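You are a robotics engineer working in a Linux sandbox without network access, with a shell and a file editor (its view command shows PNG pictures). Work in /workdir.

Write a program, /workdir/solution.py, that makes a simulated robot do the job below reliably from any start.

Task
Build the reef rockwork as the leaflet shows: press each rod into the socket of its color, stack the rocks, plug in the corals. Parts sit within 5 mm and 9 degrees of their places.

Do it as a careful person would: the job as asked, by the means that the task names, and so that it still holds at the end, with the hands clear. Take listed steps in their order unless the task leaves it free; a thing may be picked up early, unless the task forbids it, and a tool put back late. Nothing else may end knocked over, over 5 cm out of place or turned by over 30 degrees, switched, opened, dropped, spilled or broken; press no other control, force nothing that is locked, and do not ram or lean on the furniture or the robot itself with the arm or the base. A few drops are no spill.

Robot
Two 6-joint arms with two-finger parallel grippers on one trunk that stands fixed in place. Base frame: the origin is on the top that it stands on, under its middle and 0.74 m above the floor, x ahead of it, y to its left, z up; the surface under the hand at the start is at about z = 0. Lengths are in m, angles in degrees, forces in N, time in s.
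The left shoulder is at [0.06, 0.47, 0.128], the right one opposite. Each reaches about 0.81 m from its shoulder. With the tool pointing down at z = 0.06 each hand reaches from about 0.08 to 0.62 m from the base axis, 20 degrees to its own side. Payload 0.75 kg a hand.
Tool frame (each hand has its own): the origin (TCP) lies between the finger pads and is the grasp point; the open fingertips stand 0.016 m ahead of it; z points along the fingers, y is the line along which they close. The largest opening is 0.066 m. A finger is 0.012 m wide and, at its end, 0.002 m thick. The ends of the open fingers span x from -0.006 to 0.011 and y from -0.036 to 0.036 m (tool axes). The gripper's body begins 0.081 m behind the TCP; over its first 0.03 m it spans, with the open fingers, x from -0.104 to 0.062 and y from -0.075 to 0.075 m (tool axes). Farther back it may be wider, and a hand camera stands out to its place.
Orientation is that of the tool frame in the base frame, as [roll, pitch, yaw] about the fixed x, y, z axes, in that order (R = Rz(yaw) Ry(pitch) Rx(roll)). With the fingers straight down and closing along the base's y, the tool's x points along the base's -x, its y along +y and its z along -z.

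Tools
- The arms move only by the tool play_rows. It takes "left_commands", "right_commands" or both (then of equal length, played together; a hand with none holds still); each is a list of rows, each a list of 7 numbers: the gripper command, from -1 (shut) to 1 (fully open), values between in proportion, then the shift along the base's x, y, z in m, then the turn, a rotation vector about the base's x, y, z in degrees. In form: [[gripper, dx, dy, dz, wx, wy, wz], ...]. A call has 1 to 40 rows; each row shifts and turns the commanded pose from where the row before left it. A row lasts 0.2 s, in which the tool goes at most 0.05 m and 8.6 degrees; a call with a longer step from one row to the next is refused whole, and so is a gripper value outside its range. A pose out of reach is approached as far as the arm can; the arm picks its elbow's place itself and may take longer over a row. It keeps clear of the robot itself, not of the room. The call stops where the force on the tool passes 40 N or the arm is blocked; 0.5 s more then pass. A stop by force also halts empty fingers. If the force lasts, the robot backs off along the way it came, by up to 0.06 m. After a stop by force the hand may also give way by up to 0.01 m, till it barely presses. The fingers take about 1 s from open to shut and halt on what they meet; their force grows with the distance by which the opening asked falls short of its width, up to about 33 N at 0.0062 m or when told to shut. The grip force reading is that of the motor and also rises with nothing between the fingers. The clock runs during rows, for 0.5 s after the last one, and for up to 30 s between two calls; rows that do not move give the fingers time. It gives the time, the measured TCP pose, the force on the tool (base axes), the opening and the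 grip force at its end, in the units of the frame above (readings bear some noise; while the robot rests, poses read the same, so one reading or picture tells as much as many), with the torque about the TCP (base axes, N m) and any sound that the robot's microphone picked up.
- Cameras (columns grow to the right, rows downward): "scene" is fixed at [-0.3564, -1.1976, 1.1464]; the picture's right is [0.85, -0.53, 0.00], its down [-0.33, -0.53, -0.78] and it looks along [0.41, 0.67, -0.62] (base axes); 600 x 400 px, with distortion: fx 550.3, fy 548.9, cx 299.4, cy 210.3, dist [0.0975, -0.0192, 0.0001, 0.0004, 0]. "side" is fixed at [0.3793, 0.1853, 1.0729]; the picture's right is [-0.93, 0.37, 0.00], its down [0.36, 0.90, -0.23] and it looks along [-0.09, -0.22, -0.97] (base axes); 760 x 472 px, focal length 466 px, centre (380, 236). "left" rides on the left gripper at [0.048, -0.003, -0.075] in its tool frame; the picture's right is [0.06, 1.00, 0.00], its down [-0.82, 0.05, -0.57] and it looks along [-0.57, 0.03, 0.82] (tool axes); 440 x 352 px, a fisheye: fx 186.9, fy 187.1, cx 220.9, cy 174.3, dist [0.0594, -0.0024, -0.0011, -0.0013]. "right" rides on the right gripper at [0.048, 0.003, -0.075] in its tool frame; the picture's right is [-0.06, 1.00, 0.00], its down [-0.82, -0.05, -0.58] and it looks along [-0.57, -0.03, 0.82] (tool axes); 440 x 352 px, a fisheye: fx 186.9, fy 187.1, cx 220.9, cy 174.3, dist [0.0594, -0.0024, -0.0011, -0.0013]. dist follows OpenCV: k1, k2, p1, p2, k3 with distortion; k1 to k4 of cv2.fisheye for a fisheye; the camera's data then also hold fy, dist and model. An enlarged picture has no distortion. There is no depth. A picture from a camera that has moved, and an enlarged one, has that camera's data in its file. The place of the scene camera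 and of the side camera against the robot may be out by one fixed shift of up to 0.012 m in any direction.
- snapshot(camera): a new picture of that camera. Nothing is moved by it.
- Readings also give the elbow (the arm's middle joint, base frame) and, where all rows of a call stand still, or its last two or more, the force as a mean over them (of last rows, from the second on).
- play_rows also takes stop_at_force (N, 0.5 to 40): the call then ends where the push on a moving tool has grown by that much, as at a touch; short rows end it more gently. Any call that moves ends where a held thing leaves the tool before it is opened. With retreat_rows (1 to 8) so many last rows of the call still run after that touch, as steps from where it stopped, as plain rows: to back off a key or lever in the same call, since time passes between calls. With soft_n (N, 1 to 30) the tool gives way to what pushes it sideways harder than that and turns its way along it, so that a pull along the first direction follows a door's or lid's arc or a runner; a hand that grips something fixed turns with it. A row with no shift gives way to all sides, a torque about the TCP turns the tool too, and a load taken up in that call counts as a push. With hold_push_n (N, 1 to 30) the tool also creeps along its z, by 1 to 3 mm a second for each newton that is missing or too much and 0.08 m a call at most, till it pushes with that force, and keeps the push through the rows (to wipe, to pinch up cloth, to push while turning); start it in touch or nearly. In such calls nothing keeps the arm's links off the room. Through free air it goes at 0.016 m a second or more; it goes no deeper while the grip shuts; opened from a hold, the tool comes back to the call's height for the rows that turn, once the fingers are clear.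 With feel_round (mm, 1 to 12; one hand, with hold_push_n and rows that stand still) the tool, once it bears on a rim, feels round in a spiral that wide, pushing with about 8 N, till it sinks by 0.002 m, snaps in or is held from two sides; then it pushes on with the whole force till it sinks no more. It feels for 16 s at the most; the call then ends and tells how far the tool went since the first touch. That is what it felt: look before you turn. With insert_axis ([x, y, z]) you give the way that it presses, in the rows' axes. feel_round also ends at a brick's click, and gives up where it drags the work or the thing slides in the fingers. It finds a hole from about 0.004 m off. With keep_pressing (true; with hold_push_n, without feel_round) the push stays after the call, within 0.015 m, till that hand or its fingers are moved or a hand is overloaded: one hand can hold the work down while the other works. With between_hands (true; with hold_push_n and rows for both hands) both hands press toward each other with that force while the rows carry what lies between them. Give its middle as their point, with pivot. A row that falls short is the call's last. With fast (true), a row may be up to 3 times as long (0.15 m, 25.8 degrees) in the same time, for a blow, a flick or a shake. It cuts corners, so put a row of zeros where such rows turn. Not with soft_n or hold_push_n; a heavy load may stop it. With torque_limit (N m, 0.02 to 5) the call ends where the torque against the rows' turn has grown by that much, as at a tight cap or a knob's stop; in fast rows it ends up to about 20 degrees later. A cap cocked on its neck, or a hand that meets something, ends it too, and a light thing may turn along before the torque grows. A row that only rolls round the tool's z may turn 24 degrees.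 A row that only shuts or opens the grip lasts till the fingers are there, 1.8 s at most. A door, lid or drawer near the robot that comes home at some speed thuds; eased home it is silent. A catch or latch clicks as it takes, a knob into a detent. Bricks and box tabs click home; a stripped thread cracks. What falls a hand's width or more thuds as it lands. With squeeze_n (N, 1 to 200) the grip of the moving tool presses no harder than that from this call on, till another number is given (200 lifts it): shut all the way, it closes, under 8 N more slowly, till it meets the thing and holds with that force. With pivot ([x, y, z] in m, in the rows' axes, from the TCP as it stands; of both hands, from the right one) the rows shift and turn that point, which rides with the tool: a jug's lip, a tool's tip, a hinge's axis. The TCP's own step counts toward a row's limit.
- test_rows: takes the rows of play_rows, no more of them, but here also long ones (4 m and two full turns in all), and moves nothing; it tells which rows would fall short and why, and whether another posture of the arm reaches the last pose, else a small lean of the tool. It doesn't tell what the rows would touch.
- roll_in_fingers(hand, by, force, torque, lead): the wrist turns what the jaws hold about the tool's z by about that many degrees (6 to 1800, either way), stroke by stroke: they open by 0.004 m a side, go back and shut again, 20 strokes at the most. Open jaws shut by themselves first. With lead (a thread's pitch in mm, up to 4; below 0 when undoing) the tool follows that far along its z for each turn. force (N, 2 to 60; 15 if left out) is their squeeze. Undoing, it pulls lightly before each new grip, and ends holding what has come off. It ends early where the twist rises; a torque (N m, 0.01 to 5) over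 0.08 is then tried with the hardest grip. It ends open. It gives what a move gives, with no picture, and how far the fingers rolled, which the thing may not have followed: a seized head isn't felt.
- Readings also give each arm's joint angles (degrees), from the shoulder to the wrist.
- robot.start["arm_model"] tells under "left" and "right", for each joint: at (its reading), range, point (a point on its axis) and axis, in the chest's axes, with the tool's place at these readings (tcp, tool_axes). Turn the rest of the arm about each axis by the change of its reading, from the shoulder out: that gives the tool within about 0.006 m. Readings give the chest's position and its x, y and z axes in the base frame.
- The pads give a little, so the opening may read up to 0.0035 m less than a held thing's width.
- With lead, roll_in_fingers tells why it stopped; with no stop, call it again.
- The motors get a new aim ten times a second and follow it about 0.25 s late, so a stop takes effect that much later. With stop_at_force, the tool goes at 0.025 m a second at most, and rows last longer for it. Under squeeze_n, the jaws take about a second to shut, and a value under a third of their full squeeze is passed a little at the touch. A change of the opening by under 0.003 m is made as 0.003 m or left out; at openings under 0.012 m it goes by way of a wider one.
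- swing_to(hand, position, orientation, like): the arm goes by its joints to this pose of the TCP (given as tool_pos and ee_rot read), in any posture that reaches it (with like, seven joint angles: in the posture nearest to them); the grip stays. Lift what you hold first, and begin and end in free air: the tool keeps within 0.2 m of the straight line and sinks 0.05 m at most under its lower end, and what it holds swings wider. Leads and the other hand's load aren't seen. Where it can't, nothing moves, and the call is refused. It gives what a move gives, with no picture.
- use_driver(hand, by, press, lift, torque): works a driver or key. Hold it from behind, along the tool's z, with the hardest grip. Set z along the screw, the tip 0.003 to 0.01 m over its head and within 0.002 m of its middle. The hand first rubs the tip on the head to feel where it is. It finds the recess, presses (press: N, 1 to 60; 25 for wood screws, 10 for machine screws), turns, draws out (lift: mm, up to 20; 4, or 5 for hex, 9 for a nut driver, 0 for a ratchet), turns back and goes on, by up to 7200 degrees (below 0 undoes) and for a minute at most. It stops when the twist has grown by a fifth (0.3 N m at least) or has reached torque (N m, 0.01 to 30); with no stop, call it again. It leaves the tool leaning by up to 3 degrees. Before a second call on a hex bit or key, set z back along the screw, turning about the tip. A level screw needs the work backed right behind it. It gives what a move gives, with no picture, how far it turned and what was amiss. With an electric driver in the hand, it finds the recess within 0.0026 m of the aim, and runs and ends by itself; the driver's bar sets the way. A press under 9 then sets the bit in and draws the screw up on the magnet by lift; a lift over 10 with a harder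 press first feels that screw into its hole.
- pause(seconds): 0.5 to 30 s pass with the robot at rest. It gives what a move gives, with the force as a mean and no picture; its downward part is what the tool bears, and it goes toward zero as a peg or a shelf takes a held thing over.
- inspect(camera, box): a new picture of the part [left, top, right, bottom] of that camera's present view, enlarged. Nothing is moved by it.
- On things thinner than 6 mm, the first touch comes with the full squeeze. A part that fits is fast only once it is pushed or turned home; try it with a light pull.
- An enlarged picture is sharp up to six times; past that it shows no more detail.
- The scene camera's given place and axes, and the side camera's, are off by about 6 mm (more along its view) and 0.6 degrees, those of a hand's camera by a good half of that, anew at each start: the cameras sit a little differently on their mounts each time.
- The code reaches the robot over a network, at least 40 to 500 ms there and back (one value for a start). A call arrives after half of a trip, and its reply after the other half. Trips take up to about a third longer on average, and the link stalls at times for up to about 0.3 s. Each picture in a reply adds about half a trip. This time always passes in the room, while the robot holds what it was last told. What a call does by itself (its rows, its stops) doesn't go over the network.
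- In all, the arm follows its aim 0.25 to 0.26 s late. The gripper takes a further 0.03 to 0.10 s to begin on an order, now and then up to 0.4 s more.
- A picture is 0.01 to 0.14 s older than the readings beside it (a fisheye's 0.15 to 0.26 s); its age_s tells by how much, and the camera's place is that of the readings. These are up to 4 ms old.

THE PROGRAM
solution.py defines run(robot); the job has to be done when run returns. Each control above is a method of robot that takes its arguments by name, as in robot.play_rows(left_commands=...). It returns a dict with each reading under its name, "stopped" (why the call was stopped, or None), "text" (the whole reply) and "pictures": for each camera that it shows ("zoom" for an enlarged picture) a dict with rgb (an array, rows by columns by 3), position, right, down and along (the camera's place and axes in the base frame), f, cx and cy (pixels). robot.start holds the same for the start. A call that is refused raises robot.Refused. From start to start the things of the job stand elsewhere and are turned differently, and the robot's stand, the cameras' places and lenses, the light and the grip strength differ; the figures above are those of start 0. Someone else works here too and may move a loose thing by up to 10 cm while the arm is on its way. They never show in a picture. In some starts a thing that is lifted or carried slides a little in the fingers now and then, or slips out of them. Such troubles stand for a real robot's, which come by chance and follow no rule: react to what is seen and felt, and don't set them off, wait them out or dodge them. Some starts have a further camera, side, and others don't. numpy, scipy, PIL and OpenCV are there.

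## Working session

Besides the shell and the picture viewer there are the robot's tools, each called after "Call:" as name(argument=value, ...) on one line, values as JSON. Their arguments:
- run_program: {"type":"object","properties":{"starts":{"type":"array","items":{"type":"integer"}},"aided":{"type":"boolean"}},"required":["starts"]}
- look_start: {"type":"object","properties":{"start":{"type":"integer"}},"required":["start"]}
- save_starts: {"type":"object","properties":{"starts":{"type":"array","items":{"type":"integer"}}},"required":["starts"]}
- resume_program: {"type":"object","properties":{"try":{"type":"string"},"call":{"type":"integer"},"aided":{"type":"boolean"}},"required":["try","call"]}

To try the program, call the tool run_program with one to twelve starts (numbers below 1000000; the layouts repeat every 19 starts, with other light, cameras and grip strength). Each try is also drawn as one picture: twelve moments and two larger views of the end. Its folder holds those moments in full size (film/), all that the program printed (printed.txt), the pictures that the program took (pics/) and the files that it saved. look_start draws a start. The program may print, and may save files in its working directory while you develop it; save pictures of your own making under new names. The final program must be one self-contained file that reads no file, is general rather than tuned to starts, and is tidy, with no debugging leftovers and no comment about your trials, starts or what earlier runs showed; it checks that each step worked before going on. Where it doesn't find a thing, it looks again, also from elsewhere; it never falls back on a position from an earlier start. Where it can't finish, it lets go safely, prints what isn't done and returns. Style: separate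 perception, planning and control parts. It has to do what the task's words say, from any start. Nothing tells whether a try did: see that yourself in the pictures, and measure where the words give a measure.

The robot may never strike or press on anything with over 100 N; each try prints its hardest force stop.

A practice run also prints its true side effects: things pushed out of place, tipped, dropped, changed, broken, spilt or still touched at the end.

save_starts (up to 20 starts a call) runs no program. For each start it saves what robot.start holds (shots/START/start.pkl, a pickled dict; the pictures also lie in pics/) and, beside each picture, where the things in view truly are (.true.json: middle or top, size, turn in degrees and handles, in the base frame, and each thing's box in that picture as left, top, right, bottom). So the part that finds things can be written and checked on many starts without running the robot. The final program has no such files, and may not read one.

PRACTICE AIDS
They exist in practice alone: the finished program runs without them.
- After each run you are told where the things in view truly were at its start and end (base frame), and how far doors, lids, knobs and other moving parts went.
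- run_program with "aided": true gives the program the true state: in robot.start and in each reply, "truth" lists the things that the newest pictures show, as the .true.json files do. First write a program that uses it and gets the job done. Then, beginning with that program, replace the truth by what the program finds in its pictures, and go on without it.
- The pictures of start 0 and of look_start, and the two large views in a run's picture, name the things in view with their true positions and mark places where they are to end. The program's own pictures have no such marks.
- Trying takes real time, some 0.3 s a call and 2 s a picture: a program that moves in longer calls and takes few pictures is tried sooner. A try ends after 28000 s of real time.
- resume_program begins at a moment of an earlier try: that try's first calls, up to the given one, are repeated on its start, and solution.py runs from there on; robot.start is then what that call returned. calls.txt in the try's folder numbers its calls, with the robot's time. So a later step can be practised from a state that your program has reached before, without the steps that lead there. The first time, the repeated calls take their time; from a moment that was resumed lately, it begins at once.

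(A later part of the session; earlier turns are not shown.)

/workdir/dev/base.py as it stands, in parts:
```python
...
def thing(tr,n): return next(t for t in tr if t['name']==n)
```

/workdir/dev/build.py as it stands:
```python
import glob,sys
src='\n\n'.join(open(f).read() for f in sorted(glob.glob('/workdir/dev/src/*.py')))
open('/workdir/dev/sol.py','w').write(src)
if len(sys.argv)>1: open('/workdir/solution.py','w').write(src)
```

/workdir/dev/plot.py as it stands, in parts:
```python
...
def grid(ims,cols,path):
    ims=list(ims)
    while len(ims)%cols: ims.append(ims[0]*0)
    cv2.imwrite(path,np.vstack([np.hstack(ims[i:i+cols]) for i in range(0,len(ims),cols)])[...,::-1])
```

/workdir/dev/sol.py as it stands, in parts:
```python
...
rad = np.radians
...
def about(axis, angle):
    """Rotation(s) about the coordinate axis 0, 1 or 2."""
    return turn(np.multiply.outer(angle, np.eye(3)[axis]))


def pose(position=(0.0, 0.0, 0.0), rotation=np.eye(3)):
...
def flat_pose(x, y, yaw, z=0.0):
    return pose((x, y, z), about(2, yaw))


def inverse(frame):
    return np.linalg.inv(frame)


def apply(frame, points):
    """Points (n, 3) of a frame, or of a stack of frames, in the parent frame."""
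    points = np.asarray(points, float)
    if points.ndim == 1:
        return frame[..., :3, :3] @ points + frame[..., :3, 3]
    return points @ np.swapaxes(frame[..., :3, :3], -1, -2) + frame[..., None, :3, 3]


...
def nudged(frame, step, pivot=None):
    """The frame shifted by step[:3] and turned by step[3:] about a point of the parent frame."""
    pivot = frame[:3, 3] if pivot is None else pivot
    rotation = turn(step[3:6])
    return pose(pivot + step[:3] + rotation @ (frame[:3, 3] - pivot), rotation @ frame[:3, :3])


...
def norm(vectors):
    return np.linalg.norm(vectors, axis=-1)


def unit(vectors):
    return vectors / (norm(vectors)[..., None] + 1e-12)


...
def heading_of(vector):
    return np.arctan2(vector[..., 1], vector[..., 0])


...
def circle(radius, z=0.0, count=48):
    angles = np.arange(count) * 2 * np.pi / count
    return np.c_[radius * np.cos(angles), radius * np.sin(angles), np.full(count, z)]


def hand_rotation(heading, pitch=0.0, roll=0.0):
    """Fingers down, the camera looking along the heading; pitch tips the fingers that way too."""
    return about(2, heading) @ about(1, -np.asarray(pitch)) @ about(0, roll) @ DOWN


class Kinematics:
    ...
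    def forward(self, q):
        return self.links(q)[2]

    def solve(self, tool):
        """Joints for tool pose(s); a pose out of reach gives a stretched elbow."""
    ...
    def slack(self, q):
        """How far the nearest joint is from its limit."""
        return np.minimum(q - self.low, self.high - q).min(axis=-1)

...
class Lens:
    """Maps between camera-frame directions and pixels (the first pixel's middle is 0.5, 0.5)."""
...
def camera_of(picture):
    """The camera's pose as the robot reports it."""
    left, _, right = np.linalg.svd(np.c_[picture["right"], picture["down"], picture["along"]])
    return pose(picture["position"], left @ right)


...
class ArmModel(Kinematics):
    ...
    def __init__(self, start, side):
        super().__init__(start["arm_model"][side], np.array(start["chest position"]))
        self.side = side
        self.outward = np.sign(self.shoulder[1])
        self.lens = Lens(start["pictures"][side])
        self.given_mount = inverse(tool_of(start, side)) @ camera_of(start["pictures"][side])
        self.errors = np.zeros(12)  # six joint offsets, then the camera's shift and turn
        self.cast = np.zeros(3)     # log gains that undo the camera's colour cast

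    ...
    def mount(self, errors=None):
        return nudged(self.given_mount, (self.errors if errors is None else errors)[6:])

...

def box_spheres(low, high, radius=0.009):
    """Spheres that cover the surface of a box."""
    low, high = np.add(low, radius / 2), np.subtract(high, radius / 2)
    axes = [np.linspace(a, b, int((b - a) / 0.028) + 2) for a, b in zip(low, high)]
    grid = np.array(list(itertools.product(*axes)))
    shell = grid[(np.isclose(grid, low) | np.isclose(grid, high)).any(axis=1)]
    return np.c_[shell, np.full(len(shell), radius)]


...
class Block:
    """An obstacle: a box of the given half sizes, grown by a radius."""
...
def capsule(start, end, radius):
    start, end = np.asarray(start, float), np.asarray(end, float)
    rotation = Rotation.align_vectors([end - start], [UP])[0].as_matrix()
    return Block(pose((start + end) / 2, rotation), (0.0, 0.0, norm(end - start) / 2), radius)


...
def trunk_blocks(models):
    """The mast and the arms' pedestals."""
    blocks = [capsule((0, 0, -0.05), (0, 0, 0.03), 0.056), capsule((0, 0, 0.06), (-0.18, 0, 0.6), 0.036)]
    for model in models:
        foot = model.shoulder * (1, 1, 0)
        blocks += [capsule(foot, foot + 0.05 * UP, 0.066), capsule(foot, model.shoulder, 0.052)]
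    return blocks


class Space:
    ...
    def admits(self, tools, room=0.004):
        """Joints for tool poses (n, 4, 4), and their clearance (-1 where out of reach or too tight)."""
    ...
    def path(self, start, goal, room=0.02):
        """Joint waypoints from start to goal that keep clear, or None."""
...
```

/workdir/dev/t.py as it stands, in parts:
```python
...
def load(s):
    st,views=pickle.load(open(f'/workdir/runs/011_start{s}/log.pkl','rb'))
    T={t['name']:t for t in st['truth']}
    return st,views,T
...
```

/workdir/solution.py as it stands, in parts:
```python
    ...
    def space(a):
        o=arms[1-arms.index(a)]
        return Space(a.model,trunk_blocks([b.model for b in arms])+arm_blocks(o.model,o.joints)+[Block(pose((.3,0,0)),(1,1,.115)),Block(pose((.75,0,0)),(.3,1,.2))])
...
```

```bash
cd /workdir; cat > dev/src/00_head.py <<'E'
"""Builds the reef rockwork: rods into their sockets, rocks onto the rods, corals into the rocks."""

import itertools
import time
from dataclasses import dataclass
from functools import cached_property

import cv2
import numpy as np
from scipy.ndimage import gaussian_filter1d, map_coordinates
from scipy.optimize import least_squares
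from scipy.spatial.transform import Rotation
E
cat > dev/src/10_kit.py <<'E'
# =============================================================================
# The kit and the gripper (lengths in m)
# =============================================================================

FULL_GAP = 0.066
PLATE_SIZE = (0.31, 0.12, 0.018)
HOLDER_SIZE = (0.17, 0.06, 0.028)
LEAFLET_SIZE = (0.42, 0.193, 0.265)
SOCKET_X = {"orange": -0.095, "yellow": 0.015, "green": 0.105}
SOCKETS = np.array([(x, 0.0, PLATE_SIZE[2]) for x in SOCKET_X.values()])
SOCKET_DEPTH = 0.014
RING_RADIUS = 0.0131
ROD_RADIUS = 0.005
HOLE_RADIUS = 0.006
PLUG_RADIUS, PLUG_BOTTOM, PLUG_TOP = 0.013, 0.012, 0.020

# Colours as log(red / green), log(blue / green) and log brightness over that of the table.
TONES = {
    "table": (-0.196, -0.124, 0.0), "wood": (0.11, -0.21, 0.4), "plug": (0.04, -0.03, 0.3),
    "plate": (-0.02, 0.02, -0.2), "white": (0.0, -0.04, 0.6), "beige": (0.12, -0.29, 0.25),
    "purple": (0.27, 0.46, -0.1), "pink": (0.34, 0.13, 0.25), "grey": (-0.04, 0.05, -0.05),
    "orange": (0.68, -0.72, -0.05), "yellow": (0.12, -1.0, 0.0), "green": (-0.66, -0.75, -0.2),
    "teal": (-0.95, -0.03, -0.35)}
E
cat > dev/src/30_view.py <<'E'
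# =============================================================================
# Perception: pictures and colours
# =============================================================================

def tones_of(rgb):
    logs = np.log(np.asarray(rgb, np.float32) + 3.0)
    return np.stack([logs[..., 0] - logs[..., 1], logs[..., 2] - logs[..., 1], logs.mean(axis=-1)], axis=-1)


def tone_distance(tones, colour):
    """Squared distance from a colour, in its own spreads; shade and gloss change its saturation."""
    hue, brightness = np.float32(TONES[colour][:2]), TONES[colour][2]
    strength = np.clip(tones[..., :2] @ hue / (hue @ hue), 0.6, 1.7)
    spread = 0.04 + 0.1 * norm(hue) * strength
    return ((((tones[..., :2] - strength[..., None] * hue) ** 2).sum(axis=-1)) / spread ** 2
            + ((tones[..., 2] - brightness) / 0.5) ** 2)


def likeness(tones, *colours):
    """From 0 to 1: how much more the tones look like one of the colours than like anything else."""
    own = sum(np.exp(-0.5 * tone_distance(tones, colour)) for colour in colours)
    rival = 0.0 if "table" in colours else np.exp(-0.5 * tone_distance(tones, "table"))
    return own / (own + rival + 0.01)


class View:
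    """A hand camera's picture together with the arm's posture."""

    def __init__(self, picture, model, gap):
        self.rgb, self.lens, self.model, self.gap = picture["rgb"], Lens(picture), model, gap
        self.motors = model.solve(camera_of(picture) @ inverse(model.given_mount))

    @property
    def camera(self):
        return self.model.camera(self.motors)

    @property
    def eye(self):
        return self.camera[:3, 3]

    @property
    def tool(self):
        return self.model.forward(self.motors + self.model.offsets)

    @cached_property
    def tones(self):
        return tones_of(cv2.GaussianBlur(self.rgb, (0, 0), 0.6)) + self.model.cast

    @cached_property
    def clear(self):
        """Mask of the pixels that show the room rather than the gripper or the lens's rim."""
        mask = np.ones(self.rgb.shape[:2], np.uint8)
        to_camera = inverse(self.model.mount())
        for corners in gripper_corners(self.gap):
            shares = np.linspace(0.0, 1.0, 5)[:, None, None, None]
            edges = (corners[:, None] * shares + corners[None] * (1 - shares)).reshape(-1, 3)
            pixels = np.clip(self.lens.project(apply(to_camera, edges)), -2e4, 2e4)
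            cv2.fillConvexPoly(mask, cv2.convexHull(pixels.astype(np.int32)), 0)
        if self.lens.fisheye:
            rows, columns = np.indices(mask.shape)
            mask[(np.hypot(columns - self.lens.centre[0], rows - self.lens.centre[1]) > 208) | (rows > 315)] = 0
        return mask

    def project(self, points):
        return self.lens.project(apply(inverse(self.camera), points))

    def rays(self, pixels):
        return self.lens.rays(pixels) @ self.camera[:3, :3].T

    def on_level(self, pixels, height):
        """Where the pixels' rays meet a horizontal plane."""
        rays = self.rays(pixels)
        return self.eye + rays * ((height - self.eye[2]) / np.minimum(rays[..., 2:], -1e-3))

    def sample(self, image, pixels):
        """Values of an image of this view at an (n, m, 2) array of pixels; zero outside it."""
        pixels = np.clip(pixels - 0.5, -9, 9999).astype(np.float32)
        return cv2.remap(np.asarray(image, np.float32), pixels, None, cv2.INTER_LINEAR)

    def shows(self, pixels):
        return self.sample(self.clear, pixels) > 0.99


def colour_cast(views):
    """What brings the table's tone in one camera's pictures to its reference."""
    spots = np.stack(np.meshgrid(np.arange(0.1, 0.45, 0.01), np.arange(-0.55, 0.55, 0.01), [0.0]), -1)[:, :, 0]
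    tones = []
    for view in views:
        pixels = view.project(spots)
        steep = norm(spots[..., :2] - view.eye[:2]) < 0.8 * view.eye[2]
        tones.append(tones_of(view.sample(view.rgb, pixels))[view.shows(pixels) & steep])
    tones = np.vstack(tones)
    greener = tones[:, :2].sum(axis=1) < np.percentile(tones[:, :2].sum(axis=1), 75)
    return np.float32(TONES["table"] - np.median(tones[greener], axis=0))
E
python3 - <<'E'
s=open('/workdir/dev/src/25_camera.py').read()
s=s.replace('''def box_spheres(''','''def gripper_corners(gap):
    """Corners of convex pieces, in the tool frame, that cover the fingers with a small margin."""
    pieces = []
    for side, span in itertools.product((-1, 1), ((0.018, -0.01), (-0.01, -0.035), (-0.035, -0.066))):
        corners = []
        for z in span:
            back = (0.016 - z) / 0.085
            corners += [(x, side * (gap / 2 + y), z) for x in (-0.008 - 0.032 * back, 0.0125 + 0.017 * back)
                        for y in (-0.002, 0.005 + 0.034 * back)]
        pieces.append(np.array(corners))
    for side in (-1, 1):  # the sliders that carry them
        pieces.append(np.array(list(itertools.product(
            (-0.045, 0.018), (side * (gap / 2 + 0.012), side * (gap / 2 + 0.06)), (-0.045, -0.072)))))
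    return pieces


def box_spheres(''')
s=s.replace("self.cast = np.zeros(3)     # log gains that undo the camera's colour cast","self.cast = np.zeros(3, np.float32)  # undoes the camera's colour cast")
open('/workdir/dev/src/25_camera.py','w').write(s)
E
python3 dev/build.py; cat > dev/t5.py <<'E'
import sys,pickle; sys.path.insert(0,'/workdir/dev')
from sol import *
from plot import grid
ims=[]
for s in (19,271,334):
    st,views,P,o2=pickle.load(open(f'/workdir/dev/cal{s}.pkl','rb'))
    for side in ('left','right'):
        vs=[v for t,v in views if t=='survey' and v.model.side==side]; vs[0].model.cast=colour_cast(vs); print(vs[0].model.cast)
        v=vs[3]; im=v.rgb.copy(); im[cv2.morphologyEx(v.clear,cv2.MORPH_GRADIENT,np.ones((2,2)))>0]=(255,0,0); ims.append(im)
        L=np.dstack([likeness(v.tones,'orange','yellow','green','teal')+likeness(v.tones,'wood'),likeness(v.tones,'table')*.5+likeness(v.tones,'white'),likeness(v.tones,'grey')+likeness(v.tones,'pink','purple')]); ims.append(np.uint8(np.clip(L,0,1)*255))
grid(ims,4,'/workdir/dev/m.png')
E
python3 dev/t5.py
```

```text
[-0.06760826  0.06859834 -4.851906  ]
[-0.04812827  0.02497656 -4.817258  ]
[-0.08617129  0.07682998 -4.5224    ]
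[-0.05305638  0.02238925 -4.6353626 ]
[-0.07034292  0.11676462 -4.379647  ]
[-0.1257943   0.14176829 -4.6411934 ]
```

View /workdir/dev/m.png

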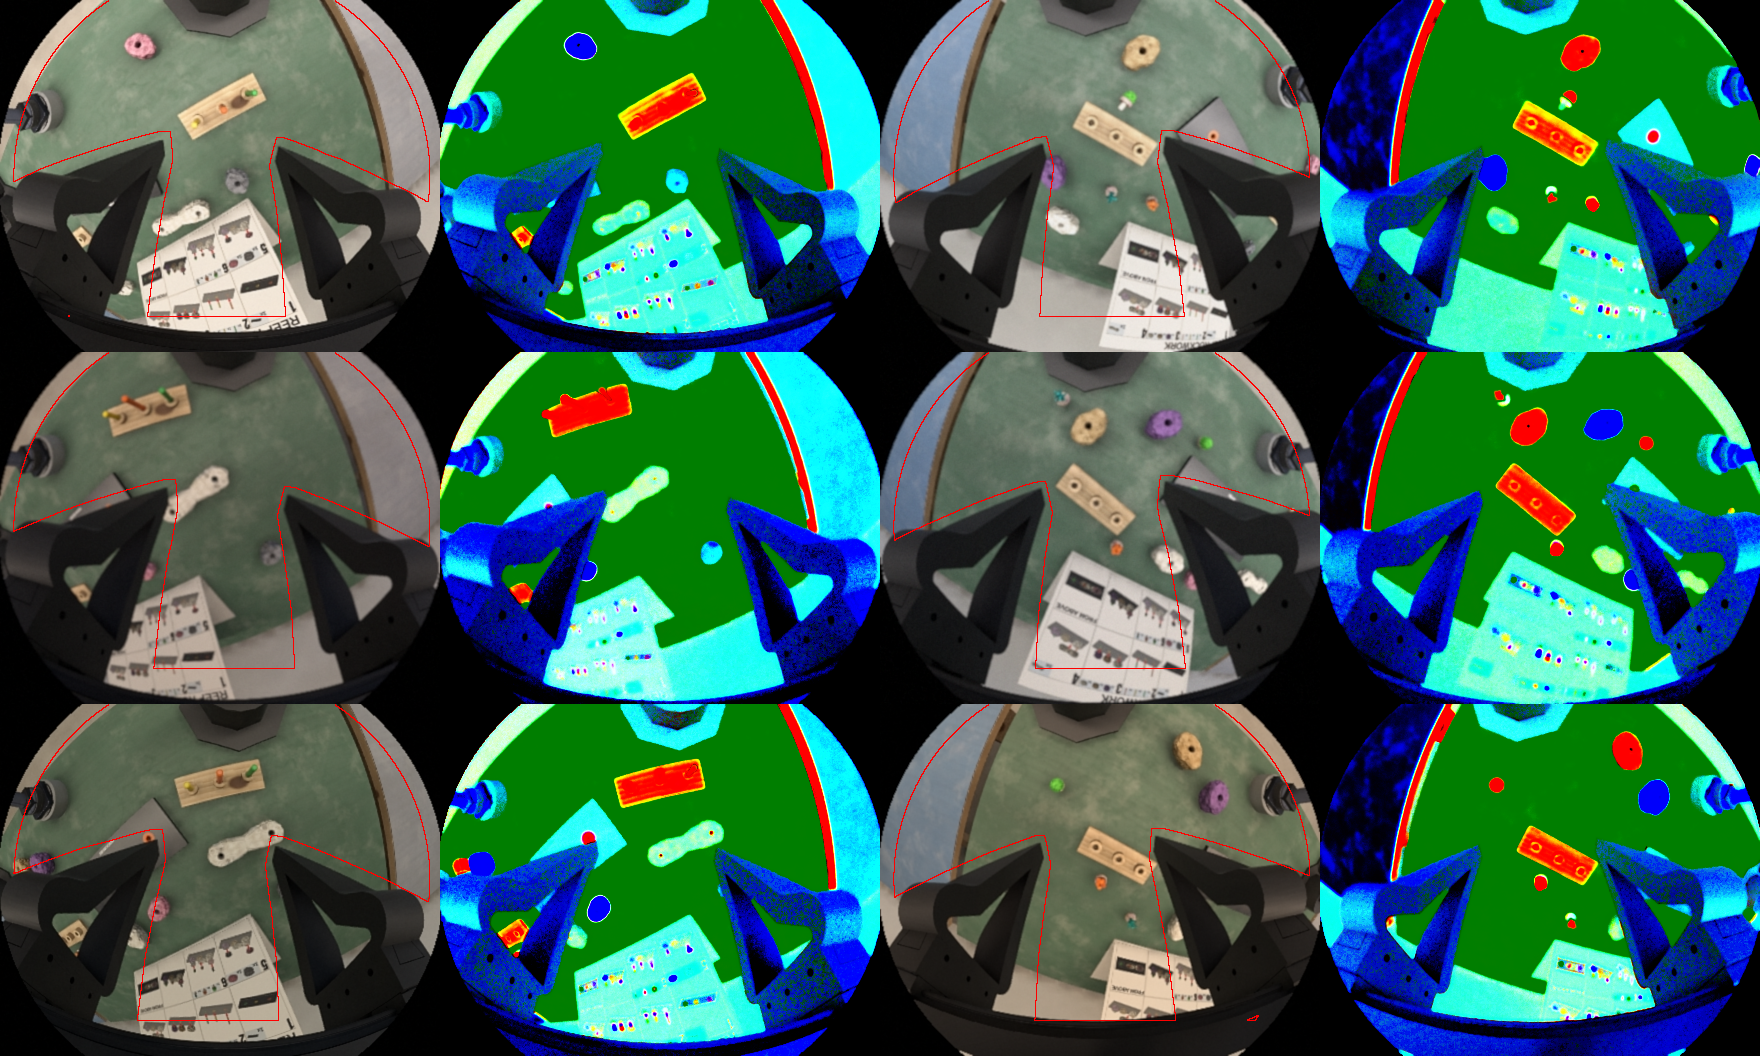

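```bash
cd /workdir; cat > dev/src/35_contour.py <<'E'
# =============================================================================
# Perception: fitting a thing's contours to pictures
# =============================================================================

@dataclass
class Contour:
    """Points in space at which a camera should see an edge, with the directions out of the thing."""
    points: np.ndarray
    normals: np.ndarray
    inside: object        # maps tones along the normals to how much they look like the inside
    spread: float         # how exactly the model describes the edge
    reach: float = 1.0    # the farthest that the edge is sought


def coloured(*colours):
    return lambda tones: likeness(tones, *colours)


def dark(tones):
    brightness = np.exp(tones[..., 2])
    surround = np.percentile(brightness[:, -8:], 60)
    return np.clip(1.25 - 1.25 * brightness / surround, 0.0, 1.0)


def hull_contour(cloud, eye, spacing=0.002):
    """Points and normals along the outline of a convex body, given as a cloud of points."""
    ahead = unit(cloud.mean(axis=0) - eye)
    across = unit(np.cross(ahead, np.eye(3)[np.argmin(np.abs(ahead))]))
    local = (cloud - eye) @ np.c_[across, np.cross(ahead, across), ahead]
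    flat = local[:, :2] / np.maximum(local[:, 2:], 1e-3)
    order = cv2.convexHull(flat.astype(np.float32) * 1000, returnPoints=False)[:, 0]
    order = np.r_[order, order[0]]
    run = np.r_[0.0, np.cumsum(norm(np.diff(flat[order], axis=0)))] * local[:, 2].mean()
    stations = np.linspace(0.0, run[-1], int(run[-1] / spacing) + 4, endpoint=False)
    points = np.column_stack([np.interp(stations, run, cloud[order, k]) for k in range(3)])
    rays = unit(points - eye)
    normals = unit(np.cross(np.roll(rays, -1, axis=0) - np.roll(rays, 1, axis=0), rays))
    return points, normals * np.sign(((points - cloud.mean(axis=0)) * normals).sum())


def rim_contour(frame, centre, radius, eye, count=28):
    """Points and normals along a circle that lies level in the frame."""
    spokes = circle(1.0, count=count) @ frame[:3, :3].T
    points = apply(frame, centre) + radius * spokes
    normals = unit(np.cross(np.cross(frame[:3, 2], spokes), points - eye))
    return points, normals * np.sign((normals * spokes).sum())


def find_edges(view, contour, reach):
    """How far along its normal each point's edge lies, how clear it is, and which points are in view."""
    steps = np.linspace(-1.5, 1.5, 49) * reach
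    pixels = view.project(contour.points[:, None] + contour.normals[:, None] * steps[:, None])
    shown = view.shows(pixels)
    inside = np.where(shown, contour.inside(view.sample(view.tones, pixels)), 0.0)
    total = np.cumsum(np.c_[np.zeros(len(inside)), inside], axis=1)
    places = np.arange(8, 41)
    drop = (total[:, places] - total[:, places - 8] - total[:, places + 9] + total[:, places + 1]) / 8
    drop *= shown[:, places - 3] & shown[:, places + 3]
    rough = np.argmax(drop * (1 - 0.3 * (steps[places] / reach) ** 2), axis=1)
    rows = np.arange(len(rough))
    change = norm(gaussian_filter1d(view.sample(view.rgb, pixels), 2.0, axis=1, order=1))
    near = np.exp(-0.5 * ((np.arange(49) - places[rough][:, None]) / 6.0) ** 2)
    peak = np.clip(np.argmax(change * near * shown, axis=1), 3, 45)
    for _ in range(3):
        peak = np.clip(peak + np.argmax(change[rows[:, None], peak[:, None] + (-1, 0, 1)], axis=1) - 1, 1, 47)
    before, top, after = (change[rows, peak + k] for k in (-1, 0, 1))
    part = np.clip(0.5 * (before - after) / np.minimum(before - 2 * top + after, -1e-6), -1.0, 1.0)
    return steps[peak] + part * (steps[1] - steps[0]), np.clip(drop[rows, rough], 0, 1), shown[:, 20:29].all(axis=1)


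@dataclass
class Fit:
    frame: np.ndarray
    agreement: float  # share of the visible contour that lies on an edge
    seen: float       # share of the contour that is in view
    misfit: float     # mean distance of the contour from the edges


def fit_pose(contours, views, guess, spreads, reaches=(0.008, 0.004, 0.002, 0.0015), axes=np.eye(3), pivot=None):
    """Moves a thing from the guessed pose till its contours lie on the pictures' edges.

    contours(frame, eye) lists them. The spreads say how far the pose may differ from the guess,
    along and about the axes through the pivot.
    """
    pivot = guess[:3, 3] if pivot is None else pivot
    basis = np.kron(np.eye(2), axes) * spreads
    state = np.zeros(6)
    for reach in np.repeat(reaches, 2):
        step = basis @ state
        frame, rows = nudged(guess, step, pivot), []
        for view in views:
            for contour in contours(frame, view.eye):
                offsets, clarity, shown = find_edges(view, contour, min(reach, contour.reach))
                slopes = np.c_[contour.normals, np.cross(contour.points - pivot - step[:3], contour.normals)]
                spread = np.full(len(offsets), max(contour.spread, reach / 5))
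                rows.append(np.c_[slopes @ basis, offsets, spread, clarity, shown])
        rows = np.vstack(rows)
        slopes, (offsets, spread, clarity, shown) = rows[:, :6], rows[:, 6:].T
        trust, change = np.clip(2.5 * clarity - 0.3, 0.0, 1.0), np.zeros(6)
        for width in (6.0, 3.0, 2.0, 2.0):
            # Neighbouring points err alike, so each counts for less than a measurement of its own.
            weights = 0.3 * trust / spread ** 2 / (1 + ((offsets - slopes @ change) / (width * spread)) ** 2) ** 2
            change = np.linalg.solve(np.eye(6) + slopes.T * weights @ slopes, slopes.T * weights @ offsets - state)
        state = state + change
    misses = np.where(trust > 0.3, np.abs(offsets - slopes @ change), np.inf)
    count = max(shown.sum(), 1.0)
    return Fit(nudged(guess, basis @ state, pivot), (shown * (misses < 2.5 * spread)).sum() / count,
               shown.mean(), (shown * np.minimum(misses, 0.0015)).sum() / count)
E
cat > dev/src/40_plate.py <<'E'
# =============================================================================
# Perception: the plate's rings, and the arms' calibration against them
# =============================================================================

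def ring_spots(view, colour):
    """Points at the plate's height where the picture shows a ring-sized spot of this colour."""
    mask = ((likeness(view.tones, colour) > 0.5) & (view.clear > 0)).astype(np.uint8)
    spots = []
    for outline in cv2.findContours(mask, cv2.RETR_EXTERNAL, cv2.CHAIN_APPROX_NONE)[0]:
        if len(outline) >= 8:
            points = view.on_level(outline[:, 0] + 0.5, PLATE_SIZE[2])
            radii = norm(points - points.mean(axis=0))
            if 0.6 < radii.mean() / RING_RADIUS < 1.5 and radii.std() < 0.25 * radii.mean():
                spots.append(points.mean(axis=0))
    return spots


def find_rings(view):
    """The three rings' places, if the picture shows them in a row at the right distances."""
    best, found = 0.02, None
    for spots in itertools.product(*(ring_spots(view, colour) for colour in SOCKET_X)):
        misfit = norm(apply(plate_through(np.array(spots)), SOCKETS) - spots).max()
        if misfit < best:
            best, found = misfit, np.array(spots)
    return found


def plate_through(rings):
    yaw = heading_of(rings[-1] - rings[0])
    return flat_pose(*(rings.mean(axis=0) - about(2, yaw) @ SOCKETS.mean(axis=0))[:2], yaw)


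def ring_contours(colour, centre=np.zeros(3)):
    return lambda frame, eye: [Contour(*rim_contour(frame, centre, RING_RADIUS, eye), coloured(colour), 0.0002, 0.004)]


def ring_sightings(view):
    """For each ring that is seen well: the view, the socket's number and its direction from the camera."""
    rings, sightings = find_rings(view), []
    for index, colour in enumerate(SOCKET_X if rings is not None else ()):
        fit = fit_pose(ring_contours(colour), [view], pose(rings[index]), (0.01, 0.01, 0.01, 0, 0, 0), (0.004, 0.002))
        if fit.agreement > 0.7 and fit.seen > 0.7:
            sightings.append((view, index, unit(apply(inverse(view.camera), fit.frame[:3, 3]))))
    return sightings


ERROR_SPREADS = np.r_[rad([1.0, 1.0, 1.0, 3.0, 3.0, 4.0]), 0.003, 0.003, 0.004, rad([0.35] * 3)]


def calibrate(models, sightings, plate):
    """Finds both arms' errors and the plate's pose; returns that and each sighting's miss."""
    groups = []
    for model in models:
        own = [sighting for sighting in sightings if sighting[0].model is model]
        groups.append((np.array([view.motors for view, _, _ in own]),
                       np.array([index for _, index, _ in own]), np.array([ray for _, _, ray in own])))

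    def misses(state):
        sockets, result = apply(flat_pose(*state[24:]), SOCKETS), []
        for model, errors, (motors, indices, rays) in zip(models, state[:24].reshape(2, 12), groups):
            cameras = model.camera(motors, errors)
            local = np.einsum("nji,nj->ni", cameras[:, :3, :3], sockets[indices] - cameras[:, :3, 3])
            result.append(np.cross(local, rays)[:, :2])
        return np.vstack(result)

    state = np.r_[models[0].errors, models[1].errors, plate[:2, 3], heading_of(plate[:3, 0])]
    state = least_squares(lambda x: np.r_[misses(x).ravel() / 0.0004, x[:24] / np.tile(ERROR_SPREADS, 2)],
                          state, loss="soft_l1", x_scale="jac").x
    models[0].errors, models[1].errors = state[:24].reshape(2, 12)
    return flat_pose(*state[24:]), norm(misses(state))
E
cat > dev/src/55_looks.py <<'E'
# =============================================================================
# Planning: where to look from
# =============================================================================

def polar_posture(model, heading, radius, height, pitch):
    """A posture given from the arm's base axis; headings and pitches in degrees, outward positive."""
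    heading = rad(heading) * model.outward
    position = (*(model.shoulder[:2] + radius * np.array([np.cos(heading), np.sin(heading)])), height)
    return model.solve(pose(position, hand_rotation(heading, rad(pitch))))


REST = (10, 0.26, 0.3, -12)
SURVEY = (REST, (-5, 0.42, 0.3, 15), (-35, 0.26, 0.3, -12), (-80, 0.27, 0.3, -12),
          (-85, 0.42, 0.3, 10), (-55, 0.44, 0.3, 12))


def aimed_tools(model, target, rotations, distances, pixel=(220, 95)):
    """Tool poses that show a point at this pixel of the hand camera, from these distances."""
    mount = model.mount()
    ahead = mount[:3, 3] + np.multiply.outer(distances, mount[:3, :3] @ model.lens.rays(pixel))
    return pose(target - np.einsum("...ij,...j->...i", rotations, ahead), rotations)


def calibration_postures(space, plate, count, generator):
    """Postures that show all three rings and together tell most about the arm's errors."""
    model, sockets, tries = space.model, apply(plate, SOCKETS), 1500
    rotations = hand_rotation(heading_of(plate[:3, 3] - model.shoulder) + generator.uniform(-2.2, 2.2, tries),
                              generator.uniform(-0.4, 0.9, tries), generator.uniform(-0.35, 0.35, tries))
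    q, clear = space.admits(aimed_tools(model, sockets.mean(axis=0), rotations,
                                        generator.uniform(0.19, 0.36, tries)), room=0.025)
    q = q[(clear > 0) & (model.slack(q) > rad(6))]

    def pixels(errors):
        return model.lens.project(apply(inverse(model.camera(q - model.offsets, errors)), sockets))

    seen = pixels(model.errors)
    usable = np.all((seen[..., 1] > 30) & ((seen[..., 1] < 118) | (np.abs(seen[..., 0] - 220) < 30)), axis=1)
    slopes = np.stack([(pixels(model.errors + step) - seen).reshape(len(q), 6) / 0.003
                       for step in np.diag(0.01 * ERROR_SPREADS)], axis=-1)[usable]
    gains, q = np.swapaxes(slopes, 1, 2) @ slopes, q[usable]
    known, chosen = np.eye(12), []
    for _ in range(min(count, len(q))):
        worth = np.linalg.slogdet(known + gains)[1]
        worth[chosen] = -np.inf
        chosen.append(int(np.argmax(worth)))
        known = known + gains[chosen[-1]]
    return sorted(q[chosen], key=lambda posture: posture[5])
E
python3 - <<'E'
s=open('/workdir/dev/src/50_space.py').read()
s=s.replace("capsule(foot, model.shoulder, 0.052)]","capsule(foot, model.shoulder, 0.052),\n                   Block(pose(foot), (0.088, 0.088, 0.004), 0.012)]")
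open('/workdir/dev/src/50_space.py','w').write(s)
E
python3 dev/build.py; cat > dev/t5.py <<'E'
import sys,pickle; sys.path.insert(0,'/workdir/dev')
from sol import *
np.set_printoptions(suppress=True,linewidth=170,precision=2)
for s in (19,271,334):
    st,views=pickle.load(open(f'/workdir/runs/011_start{s}/log.pkl','rb')); ms=[]
    for side in ('left','right'):
        vs=[v for t,v in views if t=='survey' and v.model.side==side]; vs[0].model.cast=colour_cast(vs); ms.append(vs[0].model)
    t0=time.time()
    R=[find_rings(v) for t,v in views if t=='survey']; print([None if r is None else plate_through(r)[:2,3].round(3) for r in R])
    S=[ring_sightings(v) for t,v in views if t=='cal']; print([len(x) for x in S],time.time()-t0)
    P,m=calibrate(ms,sum(S,[]),plate_through([r for r in R if r is not None][0])); print(P[:2,3]*1e3,np.percentile(m*1e3,[50,90,100]),time.time()-t0)
    for m in ms: print(np.degrees(m.errors[:6]),m.errors[6:9]*1e3,np.degrees(m.errors[9:]))
E
python3 dev/t5.py
```

```text
[None, None, array([ 0.26, -0.04]), None, None, array([ 0.24, -0.01]), None, None, array([ 0.22, -0.03]), None, array([ 0.21, -0.01]), array([ 0.23, -0.02])]
[3, 3, 3, 3, 3, 3, 3, 3, 3, 3, 3, 3, 3, 3, 3, 3, 3, 3, 3, 3, 3, 3, 3, 3] 1.9793236255645752
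[245.42 -13.7 ] [0.35 0.65 1.86] 2.165391683578491
[-0.22  0.31 -0.11  0.71 -0.98  2.61] [ 3.88 -0.23 -5.18] [0.02 0.66 0.02]
[ 0.38  0.28 -0.36 -1.3  -0.64  4.85] [ 1.4  -1.96  0.68] [-0.04 -0.04  0.04]
[None, None, array([ 0.21, -0.04]), None, array([ 0.21, -0.03]), array([ 0.21, -0.03]), None, None, array([ 0.22, -0.03]), None, array([ 0.22, -0.02]), array([ 0.22, -0.02])]
[3, 3, 3, 3, 3, 3, 3, 3, 3, 3, 3, 3, 3, 3, 3, 3, 3, 3, 3, 3, 3, 3, 3, 3] 1.8977453708648682
[211.89 -27.06] [0.16 0.56 3.14] 2.0292630195617676
[-0.6   0.6  -0.64  1.21  0.46  0.08] [ 1.96 -3.51 -2.27] [ 0.23 -0.14  0.03]
[-0.65  0.02  0.12  0.72  1.11 -0.51] [-2.12 -1.86 -0.33] [-0.06 -0.04  0.01]
[None, None, array([0.25, 0.1 ]), None, array([0.23, 0.06]), array([0.25, 0.06]), None, None, array([0.24, 0.04]), None, array([0.24, 0.08]), array([0.25, 0.08])]
[3, 3, 3, 3, 3, 3, 3, 3, 3, 3, 3, 3, 3, 3, 3, 3, 3, 3, 3, 3, 3, 3, 3, 3] 1.8028218746185303
[237.64  91.7 ] [0.17 0.27 0.52] 1.955812692642212
[ 1.35  0.47  0.09 -1.41  2.36 -3.37] [ 2.24  2.45 -2.93] [ 0.1  -0.04 -0.04]
[-0.26  0.01  0.13  2.29 -0.38  1.74] [ 1.81  1.23 -6.77] [-0.23 -0.31  0.  ]
```

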